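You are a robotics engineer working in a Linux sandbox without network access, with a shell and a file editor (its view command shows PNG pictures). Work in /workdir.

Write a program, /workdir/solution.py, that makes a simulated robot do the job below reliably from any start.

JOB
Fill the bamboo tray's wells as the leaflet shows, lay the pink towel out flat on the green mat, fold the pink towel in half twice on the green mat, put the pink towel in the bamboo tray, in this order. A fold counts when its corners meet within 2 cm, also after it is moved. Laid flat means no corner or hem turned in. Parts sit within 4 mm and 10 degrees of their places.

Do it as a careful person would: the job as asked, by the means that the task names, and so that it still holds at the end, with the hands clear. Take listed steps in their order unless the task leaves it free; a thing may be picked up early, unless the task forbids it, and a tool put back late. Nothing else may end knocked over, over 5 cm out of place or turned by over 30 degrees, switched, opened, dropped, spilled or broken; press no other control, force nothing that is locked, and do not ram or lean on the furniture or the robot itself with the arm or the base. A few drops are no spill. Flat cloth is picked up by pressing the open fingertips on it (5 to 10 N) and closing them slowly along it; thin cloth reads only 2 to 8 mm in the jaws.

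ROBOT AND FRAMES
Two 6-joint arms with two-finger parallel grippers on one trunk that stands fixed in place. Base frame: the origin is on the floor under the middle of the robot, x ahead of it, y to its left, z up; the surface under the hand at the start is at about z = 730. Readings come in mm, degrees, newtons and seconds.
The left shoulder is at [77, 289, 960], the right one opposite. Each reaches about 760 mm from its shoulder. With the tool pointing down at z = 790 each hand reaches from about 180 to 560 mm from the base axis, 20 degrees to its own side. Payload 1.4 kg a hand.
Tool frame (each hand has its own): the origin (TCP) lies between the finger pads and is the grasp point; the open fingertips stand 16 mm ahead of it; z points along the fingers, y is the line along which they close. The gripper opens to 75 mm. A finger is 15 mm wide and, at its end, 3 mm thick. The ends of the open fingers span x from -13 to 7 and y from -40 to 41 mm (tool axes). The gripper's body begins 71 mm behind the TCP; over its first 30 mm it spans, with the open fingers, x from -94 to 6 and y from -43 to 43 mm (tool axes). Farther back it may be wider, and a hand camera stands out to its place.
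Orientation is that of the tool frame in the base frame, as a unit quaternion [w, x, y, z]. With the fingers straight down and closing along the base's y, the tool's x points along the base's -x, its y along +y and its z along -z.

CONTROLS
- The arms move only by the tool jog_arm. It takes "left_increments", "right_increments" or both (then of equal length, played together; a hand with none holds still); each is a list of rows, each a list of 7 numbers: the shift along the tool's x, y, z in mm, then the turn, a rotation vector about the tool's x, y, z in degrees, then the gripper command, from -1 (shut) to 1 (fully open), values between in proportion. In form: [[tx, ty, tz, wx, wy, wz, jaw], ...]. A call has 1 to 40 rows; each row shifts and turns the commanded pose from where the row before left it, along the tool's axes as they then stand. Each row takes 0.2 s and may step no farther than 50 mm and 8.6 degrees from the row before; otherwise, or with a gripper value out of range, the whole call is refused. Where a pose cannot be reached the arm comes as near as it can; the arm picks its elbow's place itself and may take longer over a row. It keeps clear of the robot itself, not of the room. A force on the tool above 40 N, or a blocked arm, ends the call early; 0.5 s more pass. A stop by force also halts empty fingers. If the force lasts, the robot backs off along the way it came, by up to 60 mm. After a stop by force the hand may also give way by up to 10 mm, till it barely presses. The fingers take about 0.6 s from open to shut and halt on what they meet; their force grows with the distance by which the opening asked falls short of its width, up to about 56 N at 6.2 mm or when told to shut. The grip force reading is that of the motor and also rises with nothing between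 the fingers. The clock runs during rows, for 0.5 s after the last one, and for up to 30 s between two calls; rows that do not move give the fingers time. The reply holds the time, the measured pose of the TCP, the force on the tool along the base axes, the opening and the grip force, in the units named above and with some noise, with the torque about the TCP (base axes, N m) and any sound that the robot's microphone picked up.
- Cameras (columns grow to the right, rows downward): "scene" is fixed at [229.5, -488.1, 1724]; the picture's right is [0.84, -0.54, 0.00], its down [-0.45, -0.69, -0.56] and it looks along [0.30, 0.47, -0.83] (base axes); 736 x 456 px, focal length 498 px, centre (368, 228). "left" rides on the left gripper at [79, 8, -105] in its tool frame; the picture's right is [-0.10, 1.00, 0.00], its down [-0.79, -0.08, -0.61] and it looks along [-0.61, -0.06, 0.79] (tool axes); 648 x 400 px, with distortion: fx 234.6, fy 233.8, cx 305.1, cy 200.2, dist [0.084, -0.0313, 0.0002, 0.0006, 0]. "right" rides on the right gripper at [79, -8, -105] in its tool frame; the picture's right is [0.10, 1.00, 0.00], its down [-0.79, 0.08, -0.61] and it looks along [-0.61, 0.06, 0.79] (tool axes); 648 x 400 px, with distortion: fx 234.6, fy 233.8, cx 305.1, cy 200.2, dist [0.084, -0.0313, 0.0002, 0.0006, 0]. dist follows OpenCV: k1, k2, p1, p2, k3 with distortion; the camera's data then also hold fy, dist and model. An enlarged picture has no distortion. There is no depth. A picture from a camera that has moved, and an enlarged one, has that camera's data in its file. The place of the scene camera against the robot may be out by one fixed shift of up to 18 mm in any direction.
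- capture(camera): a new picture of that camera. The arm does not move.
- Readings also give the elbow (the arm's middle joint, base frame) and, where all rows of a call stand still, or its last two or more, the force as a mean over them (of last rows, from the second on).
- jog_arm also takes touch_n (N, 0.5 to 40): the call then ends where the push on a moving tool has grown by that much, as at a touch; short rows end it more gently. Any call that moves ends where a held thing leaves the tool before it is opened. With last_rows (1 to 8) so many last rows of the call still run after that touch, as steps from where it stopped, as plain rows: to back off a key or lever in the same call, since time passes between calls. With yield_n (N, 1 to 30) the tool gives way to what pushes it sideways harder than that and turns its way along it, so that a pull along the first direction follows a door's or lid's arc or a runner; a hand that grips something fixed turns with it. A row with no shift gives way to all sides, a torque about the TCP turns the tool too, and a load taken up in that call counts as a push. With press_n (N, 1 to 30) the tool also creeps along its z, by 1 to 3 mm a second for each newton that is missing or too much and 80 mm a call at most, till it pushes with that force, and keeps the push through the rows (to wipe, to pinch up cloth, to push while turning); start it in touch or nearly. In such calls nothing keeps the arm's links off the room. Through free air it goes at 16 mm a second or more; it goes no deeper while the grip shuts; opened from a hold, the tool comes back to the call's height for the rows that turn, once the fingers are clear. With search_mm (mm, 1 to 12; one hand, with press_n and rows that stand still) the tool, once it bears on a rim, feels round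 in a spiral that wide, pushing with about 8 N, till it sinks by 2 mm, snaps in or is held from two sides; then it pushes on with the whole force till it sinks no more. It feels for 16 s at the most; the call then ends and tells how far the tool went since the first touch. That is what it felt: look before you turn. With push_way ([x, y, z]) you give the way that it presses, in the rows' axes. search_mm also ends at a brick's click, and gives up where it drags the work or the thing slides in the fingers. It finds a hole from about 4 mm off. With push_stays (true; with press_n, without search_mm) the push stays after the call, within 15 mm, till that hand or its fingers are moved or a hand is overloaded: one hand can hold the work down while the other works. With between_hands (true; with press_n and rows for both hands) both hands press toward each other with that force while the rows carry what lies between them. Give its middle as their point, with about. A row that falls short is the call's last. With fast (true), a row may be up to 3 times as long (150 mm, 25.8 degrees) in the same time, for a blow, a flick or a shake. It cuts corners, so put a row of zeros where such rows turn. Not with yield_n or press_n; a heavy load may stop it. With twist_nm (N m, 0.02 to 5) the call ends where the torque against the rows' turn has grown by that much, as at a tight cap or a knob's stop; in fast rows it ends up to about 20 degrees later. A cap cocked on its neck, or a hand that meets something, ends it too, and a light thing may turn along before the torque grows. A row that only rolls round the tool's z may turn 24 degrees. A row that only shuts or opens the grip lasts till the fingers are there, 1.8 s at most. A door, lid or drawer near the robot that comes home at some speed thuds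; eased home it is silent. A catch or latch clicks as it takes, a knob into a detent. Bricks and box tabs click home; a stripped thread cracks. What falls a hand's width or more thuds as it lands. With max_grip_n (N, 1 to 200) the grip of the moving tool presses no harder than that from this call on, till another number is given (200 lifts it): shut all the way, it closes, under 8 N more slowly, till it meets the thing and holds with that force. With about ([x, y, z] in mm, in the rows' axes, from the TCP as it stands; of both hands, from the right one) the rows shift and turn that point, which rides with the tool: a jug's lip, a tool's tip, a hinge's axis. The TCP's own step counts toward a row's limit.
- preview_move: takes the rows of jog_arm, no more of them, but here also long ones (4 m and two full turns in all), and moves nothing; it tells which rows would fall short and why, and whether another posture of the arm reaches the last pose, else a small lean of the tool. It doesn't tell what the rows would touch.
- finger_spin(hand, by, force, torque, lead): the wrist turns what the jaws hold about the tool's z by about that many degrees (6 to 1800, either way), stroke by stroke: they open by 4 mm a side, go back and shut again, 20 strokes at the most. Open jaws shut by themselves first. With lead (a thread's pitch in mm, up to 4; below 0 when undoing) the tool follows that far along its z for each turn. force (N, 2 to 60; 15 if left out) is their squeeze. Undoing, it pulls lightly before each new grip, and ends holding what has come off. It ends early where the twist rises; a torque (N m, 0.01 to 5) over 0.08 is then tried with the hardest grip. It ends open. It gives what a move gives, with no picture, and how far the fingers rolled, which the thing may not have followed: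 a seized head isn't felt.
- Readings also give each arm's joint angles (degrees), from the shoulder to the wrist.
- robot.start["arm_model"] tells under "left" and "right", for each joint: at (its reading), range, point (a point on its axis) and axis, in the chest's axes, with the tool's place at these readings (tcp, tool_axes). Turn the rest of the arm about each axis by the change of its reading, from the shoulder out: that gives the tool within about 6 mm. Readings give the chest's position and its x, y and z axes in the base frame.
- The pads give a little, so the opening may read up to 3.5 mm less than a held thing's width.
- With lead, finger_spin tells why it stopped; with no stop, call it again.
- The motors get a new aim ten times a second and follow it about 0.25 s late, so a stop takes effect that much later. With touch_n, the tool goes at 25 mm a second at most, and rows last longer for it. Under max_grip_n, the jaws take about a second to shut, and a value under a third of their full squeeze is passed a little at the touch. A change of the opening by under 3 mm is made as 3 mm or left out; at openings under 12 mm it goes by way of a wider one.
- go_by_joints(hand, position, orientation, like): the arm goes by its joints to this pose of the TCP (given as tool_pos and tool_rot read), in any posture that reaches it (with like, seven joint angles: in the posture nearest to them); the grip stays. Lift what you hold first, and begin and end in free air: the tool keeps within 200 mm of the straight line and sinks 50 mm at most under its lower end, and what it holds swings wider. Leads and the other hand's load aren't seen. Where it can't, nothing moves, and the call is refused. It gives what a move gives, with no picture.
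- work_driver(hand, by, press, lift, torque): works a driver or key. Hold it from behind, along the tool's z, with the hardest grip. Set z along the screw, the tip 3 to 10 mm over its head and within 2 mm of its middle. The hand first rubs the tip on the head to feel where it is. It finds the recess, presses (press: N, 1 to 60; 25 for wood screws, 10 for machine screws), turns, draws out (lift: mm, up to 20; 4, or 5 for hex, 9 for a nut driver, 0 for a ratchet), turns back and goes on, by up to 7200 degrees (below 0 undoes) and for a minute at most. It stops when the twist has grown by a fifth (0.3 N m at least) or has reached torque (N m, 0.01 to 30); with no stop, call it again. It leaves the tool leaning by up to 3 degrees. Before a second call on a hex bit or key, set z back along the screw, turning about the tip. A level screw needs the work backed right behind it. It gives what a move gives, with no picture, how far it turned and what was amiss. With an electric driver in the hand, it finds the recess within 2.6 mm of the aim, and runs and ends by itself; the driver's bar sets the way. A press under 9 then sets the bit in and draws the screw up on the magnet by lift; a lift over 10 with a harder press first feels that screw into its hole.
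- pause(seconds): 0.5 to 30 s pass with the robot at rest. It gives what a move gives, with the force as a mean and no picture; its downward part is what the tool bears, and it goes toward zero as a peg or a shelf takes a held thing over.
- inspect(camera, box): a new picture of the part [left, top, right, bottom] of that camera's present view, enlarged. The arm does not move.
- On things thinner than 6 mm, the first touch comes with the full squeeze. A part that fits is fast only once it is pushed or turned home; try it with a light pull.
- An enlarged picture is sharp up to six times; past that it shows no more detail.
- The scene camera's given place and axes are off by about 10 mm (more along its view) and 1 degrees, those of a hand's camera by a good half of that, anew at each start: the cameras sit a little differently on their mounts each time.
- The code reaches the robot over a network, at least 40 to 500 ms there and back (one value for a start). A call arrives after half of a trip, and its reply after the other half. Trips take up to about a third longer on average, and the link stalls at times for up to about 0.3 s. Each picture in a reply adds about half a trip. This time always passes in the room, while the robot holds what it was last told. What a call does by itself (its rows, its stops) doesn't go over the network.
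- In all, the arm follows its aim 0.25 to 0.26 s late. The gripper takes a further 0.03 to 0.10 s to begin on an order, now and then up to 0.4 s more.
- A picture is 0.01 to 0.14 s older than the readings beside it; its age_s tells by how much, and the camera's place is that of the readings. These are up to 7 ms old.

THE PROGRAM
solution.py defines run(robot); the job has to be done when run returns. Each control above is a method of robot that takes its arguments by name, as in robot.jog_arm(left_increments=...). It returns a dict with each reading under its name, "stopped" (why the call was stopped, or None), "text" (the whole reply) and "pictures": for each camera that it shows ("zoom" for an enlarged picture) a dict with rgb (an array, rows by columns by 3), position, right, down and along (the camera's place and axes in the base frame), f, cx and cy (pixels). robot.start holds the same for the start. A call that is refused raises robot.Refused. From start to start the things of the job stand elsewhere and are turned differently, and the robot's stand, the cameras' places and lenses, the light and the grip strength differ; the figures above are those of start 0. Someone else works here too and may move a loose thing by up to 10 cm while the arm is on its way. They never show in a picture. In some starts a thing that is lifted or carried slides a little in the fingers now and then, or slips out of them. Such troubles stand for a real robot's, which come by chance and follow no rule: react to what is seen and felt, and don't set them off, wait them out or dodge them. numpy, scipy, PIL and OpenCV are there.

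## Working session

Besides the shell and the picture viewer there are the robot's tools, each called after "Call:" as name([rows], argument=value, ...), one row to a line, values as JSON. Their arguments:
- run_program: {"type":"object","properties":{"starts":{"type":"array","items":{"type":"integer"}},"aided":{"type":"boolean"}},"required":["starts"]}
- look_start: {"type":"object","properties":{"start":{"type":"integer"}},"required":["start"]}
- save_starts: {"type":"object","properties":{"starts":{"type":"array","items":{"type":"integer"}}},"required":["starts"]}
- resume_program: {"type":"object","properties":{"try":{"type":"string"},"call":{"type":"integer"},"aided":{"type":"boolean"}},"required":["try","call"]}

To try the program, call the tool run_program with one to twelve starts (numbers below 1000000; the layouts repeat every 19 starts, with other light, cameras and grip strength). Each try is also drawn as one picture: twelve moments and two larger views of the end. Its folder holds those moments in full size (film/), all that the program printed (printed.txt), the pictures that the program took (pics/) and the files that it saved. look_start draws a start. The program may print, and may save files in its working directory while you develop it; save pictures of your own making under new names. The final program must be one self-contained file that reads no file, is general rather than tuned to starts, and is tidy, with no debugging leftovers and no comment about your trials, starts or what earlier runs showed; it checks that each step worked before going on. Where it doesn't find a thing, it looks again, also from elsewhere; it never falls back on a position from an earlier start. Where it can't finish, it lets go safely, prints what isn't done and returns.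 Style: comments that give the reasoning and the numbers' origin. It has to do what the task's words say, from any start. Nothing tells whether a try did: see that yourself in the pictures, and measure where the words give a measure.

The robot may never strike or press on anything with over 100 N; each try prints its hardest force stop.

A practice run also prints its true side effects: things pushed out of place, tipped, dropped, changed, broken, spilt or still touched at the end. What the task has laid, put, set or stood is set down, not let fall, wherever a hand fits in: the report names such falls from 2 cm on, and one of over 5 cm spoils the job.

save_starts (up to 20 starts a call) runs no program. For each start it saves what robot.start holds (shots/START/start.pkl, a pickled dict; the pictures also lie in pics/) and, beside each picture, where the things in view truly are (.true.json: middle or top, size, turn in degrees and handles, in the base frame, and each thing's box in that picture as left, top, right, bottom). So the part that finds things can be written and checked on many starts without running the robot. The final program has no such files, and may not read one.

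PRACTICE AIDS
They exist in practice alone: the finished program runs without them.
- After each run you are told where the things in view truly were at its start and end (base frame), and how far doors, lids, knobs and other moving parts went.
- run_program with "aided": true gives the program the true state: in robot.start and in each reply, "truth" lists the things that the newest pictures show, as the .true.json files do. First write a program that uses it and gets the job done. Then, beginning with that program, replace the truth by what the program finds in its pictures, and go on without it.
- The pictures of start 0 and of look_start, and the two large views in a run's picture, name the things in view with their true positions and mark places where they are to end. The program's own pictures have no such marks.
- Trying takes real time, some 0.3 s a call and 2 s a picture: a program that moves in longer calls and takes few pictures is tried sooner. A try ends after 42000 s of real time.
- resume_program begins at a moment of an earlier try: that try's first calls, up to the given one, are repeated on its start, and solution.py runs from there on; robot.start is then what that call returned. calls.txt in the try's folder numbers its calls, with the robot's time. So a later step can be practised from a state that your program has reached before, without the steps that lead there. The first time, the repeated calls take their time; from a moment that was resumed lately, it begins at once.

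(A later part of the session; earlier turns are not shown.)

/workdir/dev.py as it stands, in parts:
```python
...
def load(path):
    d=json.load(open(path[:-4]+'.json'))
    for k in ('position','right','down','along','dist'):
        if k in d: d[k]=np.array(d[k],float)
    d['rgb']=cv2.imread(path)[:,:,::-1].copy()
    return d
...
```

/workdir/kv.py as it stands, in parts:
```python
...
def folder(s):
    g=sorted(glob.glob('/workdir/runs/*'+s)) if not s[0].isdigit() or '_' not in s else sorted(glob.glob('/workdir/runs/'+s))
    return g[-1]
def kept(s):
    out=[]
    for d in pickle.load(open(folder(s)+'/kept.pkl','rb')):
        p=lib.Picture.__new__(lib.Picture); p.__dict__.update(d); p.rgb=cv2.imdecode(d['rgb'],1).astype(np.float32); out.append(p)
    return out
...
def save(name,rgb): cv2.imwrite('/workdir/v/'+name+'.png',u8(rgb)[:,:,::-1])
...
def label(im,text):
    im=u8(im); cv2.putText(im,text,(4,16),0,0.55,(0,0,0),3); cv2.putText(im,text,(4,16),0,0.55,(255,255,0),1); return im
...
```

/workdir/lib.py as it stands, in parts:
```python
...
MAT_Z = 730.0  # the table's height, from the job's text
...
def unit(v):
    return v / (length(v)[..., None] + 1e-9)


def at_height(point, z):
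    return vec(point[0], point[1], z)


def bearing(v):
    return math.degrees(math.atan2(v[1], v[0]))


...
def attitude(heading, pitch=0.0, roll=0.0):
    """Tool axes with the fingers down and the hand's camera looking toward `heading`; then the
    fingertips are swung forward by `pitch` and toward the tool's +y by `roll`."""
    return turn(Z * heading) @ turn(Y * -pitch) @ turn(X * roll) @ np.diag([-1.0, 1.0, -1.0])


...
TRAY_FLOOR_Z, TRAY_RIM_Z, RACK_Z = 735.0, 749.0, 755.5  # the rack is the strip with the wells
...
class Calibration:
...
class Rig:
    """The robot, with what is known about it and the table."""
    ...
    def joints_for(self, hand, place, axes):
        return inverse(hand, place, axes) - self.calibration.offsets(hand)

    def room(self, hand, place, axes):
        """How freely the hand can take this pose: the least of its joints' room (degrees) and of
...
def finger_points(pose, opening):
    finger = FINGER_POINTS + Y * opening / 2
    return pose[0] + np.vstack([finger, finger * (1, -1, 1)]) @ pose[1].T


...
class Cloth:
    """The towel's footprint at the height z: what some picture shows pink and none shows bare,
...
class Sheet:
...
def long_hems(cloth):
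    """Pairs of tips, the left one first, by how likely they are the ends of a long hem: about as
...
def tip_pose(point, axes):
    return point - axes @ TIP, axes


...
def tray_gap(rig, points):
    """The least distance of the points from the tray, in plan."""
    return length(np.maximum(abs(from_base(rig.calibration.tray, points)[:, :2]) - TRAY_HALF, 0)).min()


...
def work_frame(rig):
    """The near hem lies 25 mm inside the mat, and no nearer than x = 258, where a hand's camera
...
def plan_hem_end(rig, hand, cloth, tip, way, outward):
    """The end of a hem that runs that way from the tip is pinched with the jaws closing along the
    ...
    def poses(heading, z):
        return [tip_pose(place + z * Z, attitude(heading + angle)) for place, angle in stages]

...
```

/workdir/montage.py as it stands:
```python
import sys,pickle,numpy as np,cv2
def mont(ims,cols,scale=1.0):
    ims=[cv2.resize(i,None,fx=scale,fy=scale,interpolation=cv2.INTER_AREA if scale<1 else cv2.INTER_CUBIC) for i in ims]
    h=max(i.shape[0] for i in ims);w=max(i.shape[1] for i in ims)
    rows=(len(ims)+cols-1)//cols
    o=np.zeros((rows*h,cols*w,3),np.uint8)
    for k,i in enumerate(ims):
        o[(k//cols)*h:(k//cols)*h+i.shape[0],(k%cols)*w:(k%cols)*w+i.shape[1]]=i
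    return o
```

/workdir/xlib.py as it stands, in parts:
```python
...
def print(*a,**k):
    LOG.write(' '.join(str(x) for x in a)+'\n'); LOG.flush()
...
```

```bash
cd /workdir && cat > t60.py <<'E'
import sys
from kv import *
ims=[]
for run,i in [('102_start48',174),('102_start50',135),('102_start53',148),('102_start48',137),('102_start50',105)]:
    K=kept(run)
    s=next(x for x in K[i::-1] if x.tag=='shut'); u=next(x for x in K[i:] if x.tag=='gap')
    for p in (s,K[i],u):
        im=p.rgb[130:,130:490] if p is not u else p.rgb
        ims.append(label(cv2.resize(im,(400,300),interpolation=cv2.INTER_AREA),f'{run[4:]} {p.tag}'))
save('a',mont(ims,3))
E
python t60.py
```

```text
(no output)
```

View /workdir/v/a.png

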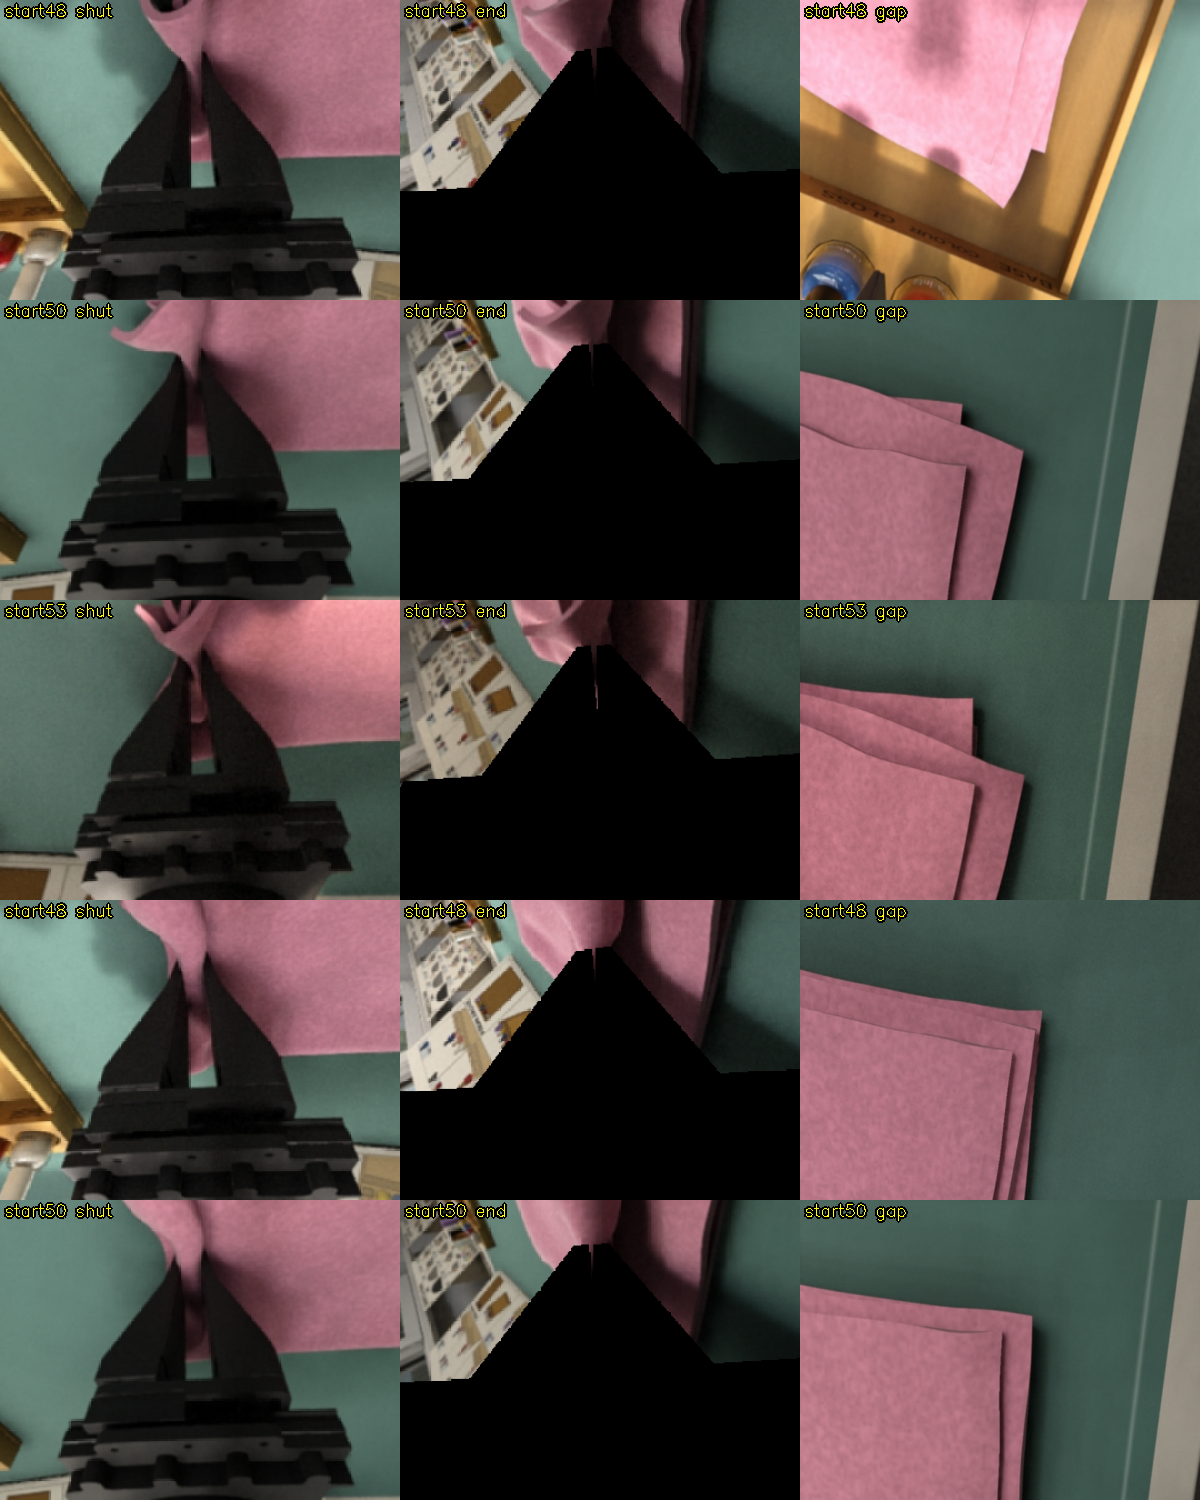

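```bash
cd /workdir
cat cv.py; python cv.py 102_start52 6 0.45 0:18
```

```text
"""cloth views: cv.py runs [cols] [scale] [max]"""
from kv import *
from lib import *
ims=[]
for r in sys.argv[1].split(','):
    K=kept(r); n=0
    for i,p in enumerate(K):
        if p.tag!='cloth': continue
        n+=1
        if len(sys.argv)>4 and str(n) not in sys.argv[4].split(','): continue
        mid=(p.outline.max(0)+p.outline.min(0))/2; pl=Plan(mid[:2]-(210,270),mid[:2]+(210,270),1); im=pl.view(p,735)
        if K[i-2].tag=='look':
            o=pl.view(K[i-2],735); m=im.max(-1)<6; im[m]=o[m]
        im=u8(im); px=lambda q:np.int32((q[...,:2]-pl.low)[...,::-1])
        cv2.polylines(im,[px(p.outline)],True,(255,255,0))
        for t in p.tips: cv2.line(im,px(t[0]),px(t[0]+20*t[1]),(0,0,255),2)
        C=tr(p,'pink towel','own_corners')
        im=u8(im[::-1,::-1]); f=lambda q:(np.array([540,420])-px(q)).tolist()
        if C is not None:
            C=C+at_height(p.state[36:39],0)-at_height(tr(p,'green mat','top'),0)
            for k,q in enumerate(C): cv2.circle(im,f(q),3,(255,0,0),-1); cv2.putText(im,str(k),f(q),0,.7,(255,255,255),2)
        sc=float(sys.argv[3]) if len(sys.argv)>3 else .7
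        ims.append(label(cv2.resize(im,None,fx=sc,fy=sc,interpolation=cv2.INTER_AREA),f'{r.split("start")[-1]} #{p.n} {p.area/1000:.0f}'))
save('b',mont(ims,int(sys.argv[2]) if len(sys.argv)>2 else 4))Traceback (most recent call last):
  File "/workdir/cv.py", line 24, in <module>
    save('b',mont(ims,int(sys.argv[2]) if len(sys.argv)>2 else 4))
             ~~~~^^^^^^^^^^^^^^^^^^^^^^^^^^^^^^^^^^^^^^^^^^^^^^^^
  File "/workdir/montage.py", line 4, in mont
    h=max(i.shape[0] for i in ims);w=max(i.shape[1] for i in ims)
ValueError: max() iterable argument is empty
```

View /workdir/v/b.png

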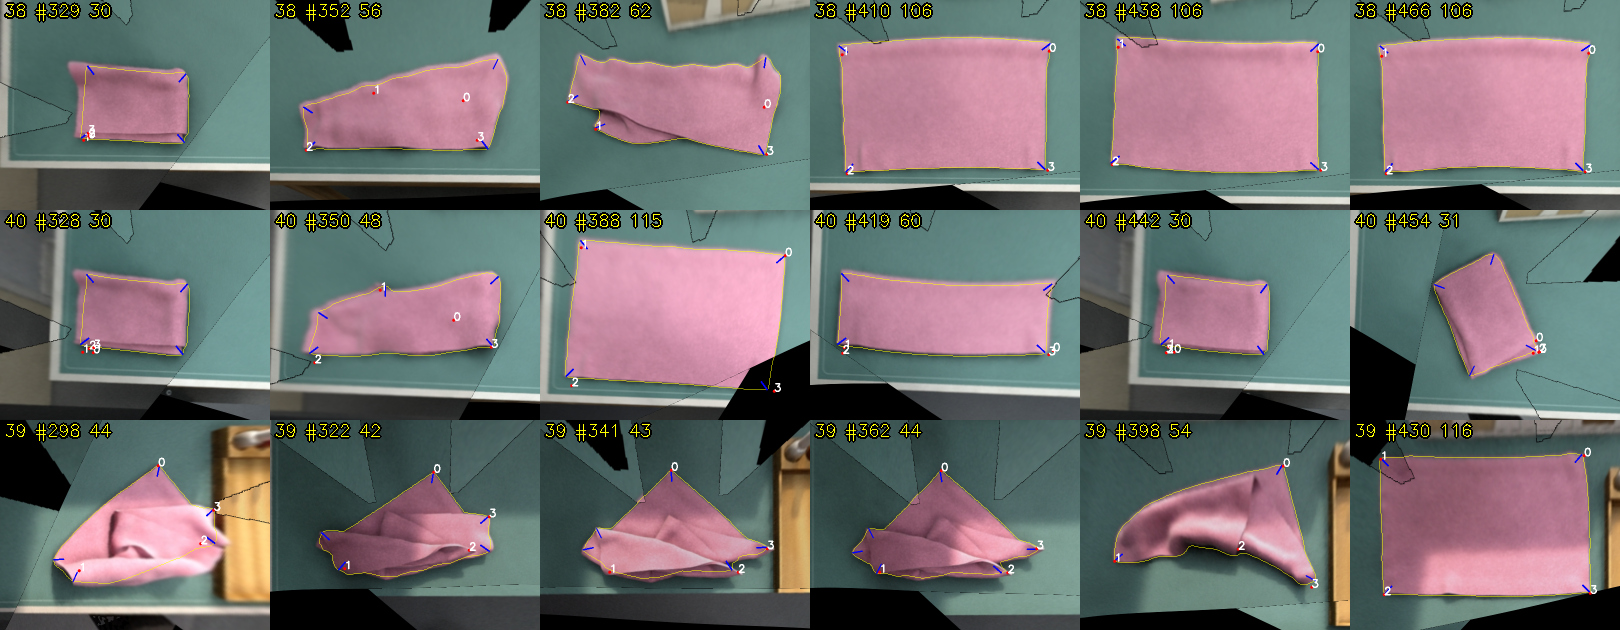

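```bash
cd /workdir && python cv.py 102_start52,102_start58 6 0.45 1,2,3,4,5,6,7,8,9,10,11,12; ./lg 102_start52 'PAIR|TOW |SHEET|shut|SPREAD' 130 | head -24
```

```text
#171 214s SHEET 0 area 32 L [206. 245.] W [123.  56.] gaps [ 7.  1. 16. 13.] wav 32.4 mid [514. 345.] dir 6
#171 214s TOW left [406.4 287.  730. ] [289.2 -31.8 730. ] 21.3
#180 228s PINCH left shut [-0.3 -0.4  3. ] w 4.8  c2[-21.  -1.  12.] c1[55. 51.  3.]
#189 245s SHEET 0 area 63 L [249. 367.] W [219. 236.] gaps [ 1. 16.  8. 11.] wav 24.0 mid [410. 148.] dir 47
#189 245s PAIR -20.3 [580.1 167.8 735. ] [301.1 -55.8 735. ] True [5.0, inf]
#189 245s TOW left [419.2 328.2 730. ] [291.6  18.1 730. ] -58.3
#198 261s PINCH left shut [-1.2 -3.7  4.4] w 4.2  c0[-24.  -1.  10.]
#209 287s SHEET 0 area 38 L [204. 298.] W [ 79. 233.] gaps [ 6.  1. 17. 12.] wav 35.1 mid [355.  74.] dir 66
#209 287s TOW left [318.6 182.2 730. ] [336.4 476.4 730. ] -107.9
#219 312s PINCH left shut [ 1.6 -3.4  5.4] w 7.6  c1[62. 18.  4.] c0[165.  32.  20.]
#230 333s SHEET 0 area 43 L [185. 300.] W [160. 265.] gaps [ 1. 45. 11.  1.] wav 44.8 mid [350. 306.] dir 38
#230 333s TOW left [271.5 217.  730. ] [320.1 -33.5 730. ] -135.0
#241 357s PINCH left shut [ 5.4 -1.1  3.2] w 4.2  c2[25. -2.  5.] c0[-73. -57.  22.]
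#253 385s SHEET 0 area 45 L [326. 297.] W [ 59. 192.] gaps [34.  2. 13.  5.] wav 38.9 mid [341.  66.] dir 82
#253 385s TOW left [216.2 208.  730. ] [389.9 473.4 730. ] -47.7
#262 408s PINCH left shut [-5.7  8.   9.4] w 6.9  c1[104. -19.   3.]
#273 432s SHEET 0 area 40 L [345. 308.] W [ 57. 210.] gaps [53.  1.  9.  2.] wav 26.0 mid [358. 279.] dir 36
#273 432s TOW left [255.2 229.  730. ] [299.2 -32.4 730. ] 78.8
#284 453s PINCH left shut [ 2.9 -0.4  5.2] w 6.3  c2[-24.   2.   8.] c0[151. -24.  15.]
#295 486s SHEET 0 area 42 L [310.  32.] W [273. 278.] gaps [18.  8.  2. 21.] wav 28.2 mid [407. 135.] dir 94
#295 486s TOW left [280.3 244.  730. ] [351.6 475.5 730. ] -65.6
#306 505s PINCH left shut [ 2.7 -3.5  6.1] w 8.2  c1[ 88. -11.   3.] c0[ 99. -81.  20.]
#319 527s SHEET 0 area 49 L [213. 334.] W [161. 241.] gaps [ 5. 25.  0.  8.] wav 14.2 mid [363. 299.] dir 43
#319 527s TOW right [275.1 173.  730. ] [320.7 -33.6 730. ] 69.5
```

View /workdir/v/b.png

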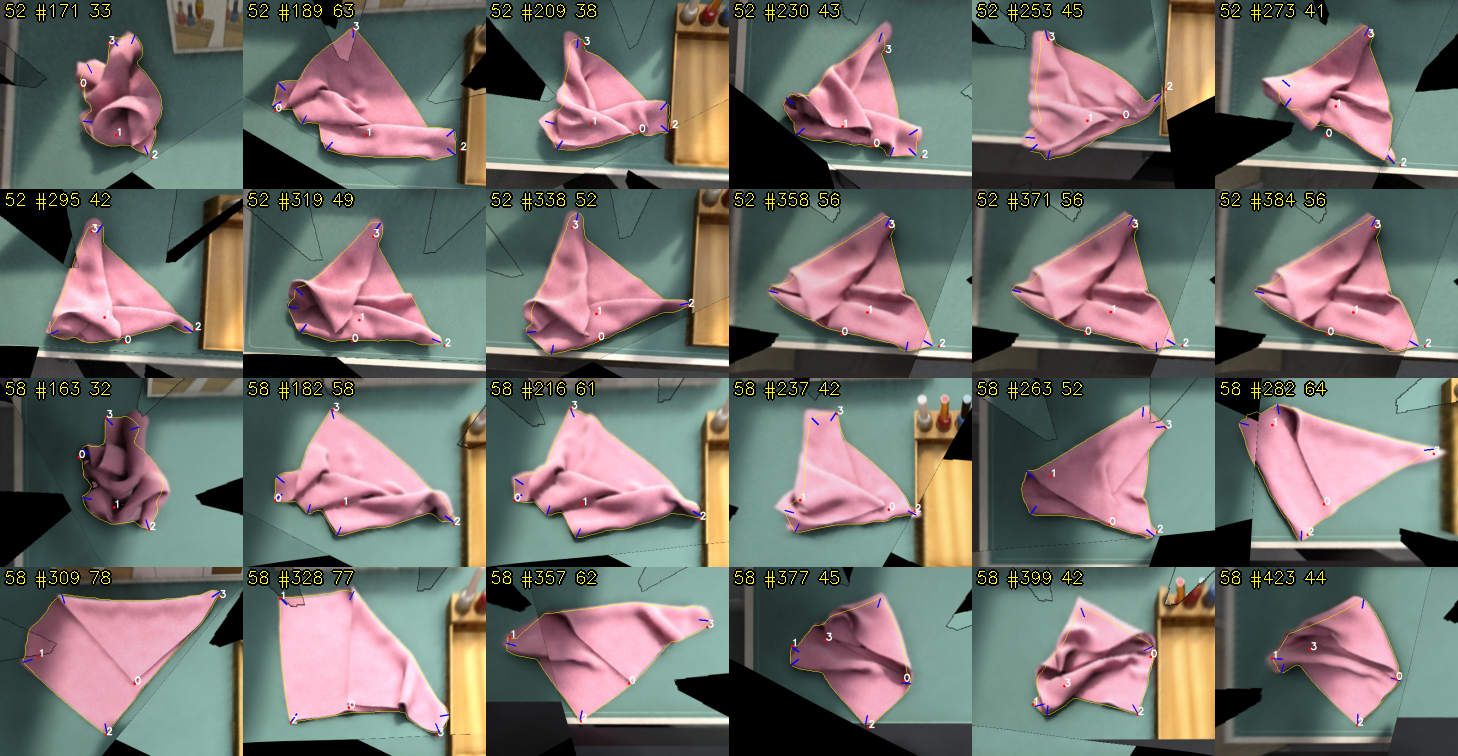

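```bash
cd /workdir && python - <<'E'
import subprocess,cv2,numpy as np
ims=[]
for r,sel in (('102_start56','3,4,5,6,7,8,13,14'),('102_start47','9,10,11,12,13,14,15,16'),('102_start54','15,16,17,18,19,20,21,22'),('102_start55','7,8,9,10,11,12,13,14')):
    subprocess.run(['python','cv.py',r,'8','0.36',sel]); ims.append(cv2.imread('v/b.png'))
cv2.imwrite('v/b.png',np.vstack(ims))
E
grep -n "TRAY_HALF =\|MAT_HALF =\|RACK_Z\b.*=\|RACK_FROM_V.*=\|LEAFLET_HALF =\|WELL_V.*=" p*_*.py | head; grep -n "def finger_points" -A12 p4_parts.py; grep -n "def press_down" -A10 p4_parts.py
```

```text
p2_see.py:195:MAT_HALF = (300.0, 440.0)
p2_see.py:196:TRAY_HALF = (100.0, 165.0)
p2_see.py:197:TRAY_FLOOR_Z, TRAY_RIM_Z, RACK_Z = 735.0, 749.0, 755.5  # the rack is the strip with the wells
p2_see.py:199:RACK_FROM_V, WELL_V = 107.0, 136.0
p2_see.py:202:LEAFLET_HALF = 210.0
223:def finger_points(pose, opening):
224-    finger = FINGER_POINTS + Y * opening / 2
225-    return pose[0] + np.vstack([finger, finger * (1, -1, 1)]) @ pose[1].T
226-
227-
228-def finger_gap(pose, opening, cylinders):
229-    """The least distance between the fingers and upright cylinders (foot, radius, height)."""
230-    points = finger_points(pose, opening)
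231-    return min(np.maximum(length((points - foot)[:, :2]) - radius, points[:, 2] - foot[2] - height).min()
232-               for foot, radius, height in cylinders)
233-
234-
235-def plan_grasp(rig, number, feet, yaw):
302:def press_down(rig, hand, force, openings, **options):
303-    """Lets the hand creep straight down till it presses with that force, a row for each opening."""
304-    down = [round(float(k), 3) for k in -rig.pose(hand)[1][2]]
305-    return rig.grip({hand: openings}, press_n=force, push_way=down, **options)
306-
307-
308-HELD_BOX = (205, 70, 405, 275)  # holds all of a gripped part
309-
310-
311-class Held:
312-    """A part that a hand has just gripped where it stood; the pads have centred and squared it."""
```

View /workdir/v/b.png

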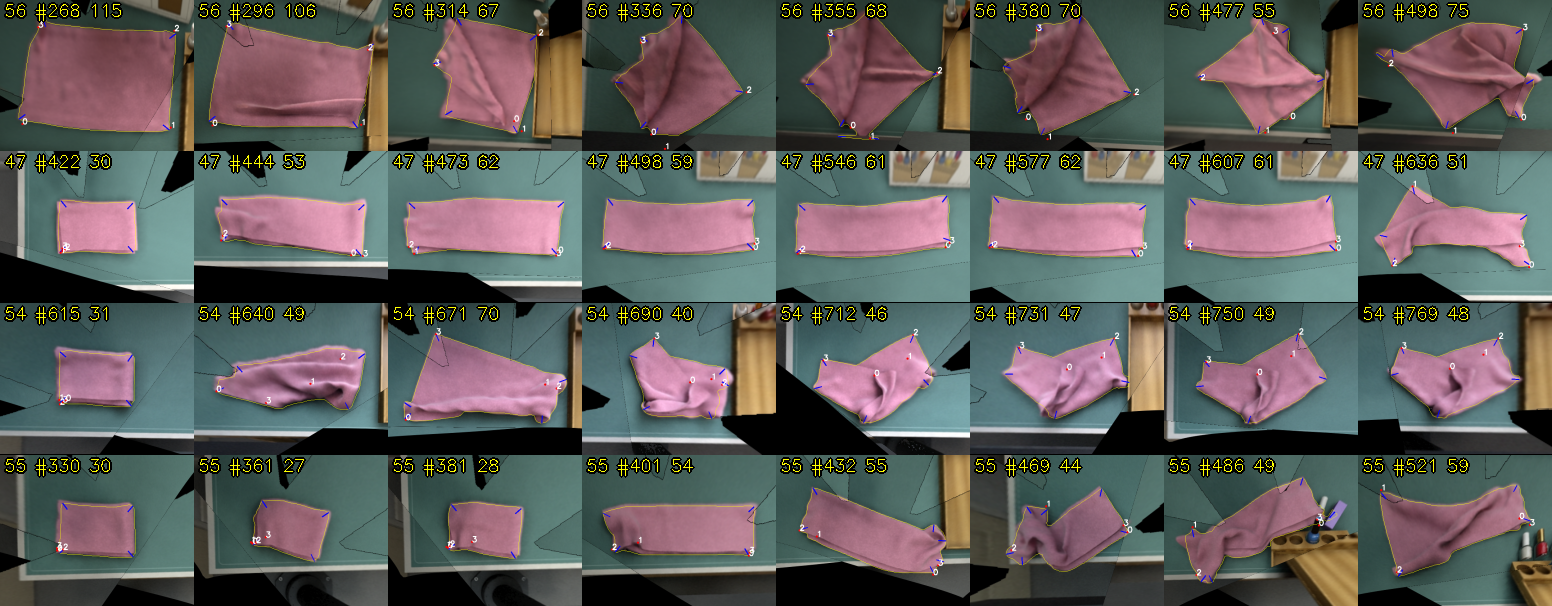

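```bash
cd /workdir && cat > off.py <<'E'
"""offline rig and cloth from a run"""
import pickle,numpy as np,lib
from lib import *
from kv import kept,folder
def rig_at(run,call):
    S=pickle.load(open(folder(run)+'/states.pkl','rb')); st=dict(S[max(k for k in S if k<=call)])
    rig=Rig.__new__(Rig); rig.calibration=Calibration.__new__(Calibration); rig.calibration.__dict__.update(st.pop('cal')); rig.__dict__.update(st); return rig
def cloth_of(p):
    c=Cloth.__new__(Cloth); c.outline=p.outline; c.area=p.area; c.z=p.outline[0,2]; c.mat=p.state[Calibration.MAT].copy(); return c
def cloth_at(run,call): return cloth_of([p for p in kept(run) if p.tag=='cloth' and p.n<=call][-1])
lib.BITE=[32,(44,54),42]
E
cat > t61.py <<'E'
from off import *
np.set_printoptions(precision=0,suppress=True)
rig=rig_at('102_start52',189); c=cloth_at('102_start52',189); print(rig.calibration.tray,rig.calibration.mat,work_frame(rig))
s,a,b=long_hems(c)[0]; way=a.point-b.point
p=plan_hem_end(rig,'right',c,b,way,True); print(b.point,p.point,tray_gap(rig,[b.point]),tray_gap(rig,[p.point]))
h=bearing(np.cross(unit(way),Z))
for sw in (-30,0,30):
  for tilt in (0,15,30):
    ax=attitude(h+sw,tilt); poses=[tip_pose(at_height(p.point,MAT_Z+u),ax) for u in (3,100)]; f=finger_points(poses[0],54)
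    print(round(h+sw),tilt,[round(rig.room('right',*q),1) for q in poses],rig.joints_for('right',*poses[0]),round(tray_gap(rig,f[f[:,2]<RACK_Z+4])))
E
python t61.py; ./lg 102_start58 'PAIR|TOW |SHEET|shut|SPREAD|shift' 130 | head -16; sed -n 212,222p p4_parts.py
```

```text
[ 396. -174.  -93.] [522. 140.  -3.] [259. 160.  -3.]
[301. -56. 735.] [337. -55. 735.] 13.477780292684187 15.9336658972898
-81 0 [-2.9, -2.9] [ 38.  36. 114.  27.  -2. 116.] 0
-81 15 [-10.5, -10.5] [ 45.  41. 103.  41.  11. 123.] 0
-81 30 [-19.3, -19.3] [ 51.  50.  89.  58.  21. 132.] 0
-51 0 [27.8, 27.8] [ 38.  39. 108.  30.  -2.  85.] 0
-51 15 [20.1, 20.1] [ 45.  39. 107.  32.  13.  93.] 0
-51 30 [11.3, 11.3] [ 52.  42. 103.  37.  28. 102.] 0
-21 0 [np.float64(29.2), np.float64(30.8)] [ 39.  43. 102.  33.  -2.  56.] 0
-21 15 [np.float64(14.5), np.float64(16.2)] [ 45.  37. 111.  22.  12.  62.] 0
-21 30 [np.float64(2.7), np.float64(2.6)] [ 52.  35. 118.  13.  26.  67.] 0
#163 238s SHEET 0 area 31 L [212. 236.] W [114.  17.] gaps [ 8.  8.  7. 10.] wav 35.9 mid [416. 401.] dir 10
#163 238s TOW left [315.8 329.7 730. ] [298.3  -9.9 730. ] 19.2
#166 244s shift [-1  0] 0.4 0.7
#173 256s PINCH left shut [5.1 4.3 5.5] w 5.9  c2[-25.  -2.   8.] c1[44. 55.  3.]
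#182 274s SHEET 0 area 58 L [267. 368.] W [165. 220.] gaps [10.  3. 12. 10.] wav 37.8 mid [373. 178.] dir 57
#182 274s PAIR 7.3 [540.7 236.4 735. ] [291.4 -33.3 735. ] True [0.0, 26.0]
#185 279s shift [-1  0] 0.2 0.7
#191 290s PINCH left shut [ 4.1 -1.2  5.9] w 2.7  c3[ 4. 13.  3.]
#193 294s shift [12 -5] 3.3 0.6
#199 305s PINCH right shut [ 5.1 -2.8 10.1] w 0.0  c2[ -4. -13.   2.]
#201 307s shift [  3 -22] 2.5 0.5
#207 321s PINCH right shut [6.4 1.4 9.3] w 0.0  c2[ -8. -14.   2.]
#209 323s shift [  1 -25] 3.1 0.5
#216 336s SHEET 0 area 60 L [277. 392.] W [173. 227.] gaps [ 8.  2.  9. 19.] wav 24.0 mid [380. 169.] dir 57
#216 336s PAIR -37.4 [546.2 238.4 735. ] [307.3 -51.6 735. ] True [0.0, inf]
#216 336s TOW left [356.1 345.  730. ] [308.3  20.1 730. ] -48.5
PADS = vec(-3, 0, 0)  # the middle of the pads, which goes on a part's axis
CARRY_GAP = 34  # under a carried part: more than it can slide before it leaves the fingers
# Outer corners of a finger (x, thickness, z in tool axes), which widens like a wedge from its end.
FINGER_POINTS = np.array([(x, thick, z) for z, back, thick in ((16, -13, 3), (8, -20, 5.5), (0, -28, 8), (-20, -46, 14))
                          for x in (back, back / 2, 0, 7)], float)


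def part_pose(part, foot, axes):
    return foot + part.hold * Z - axes @ PADS, axes
```

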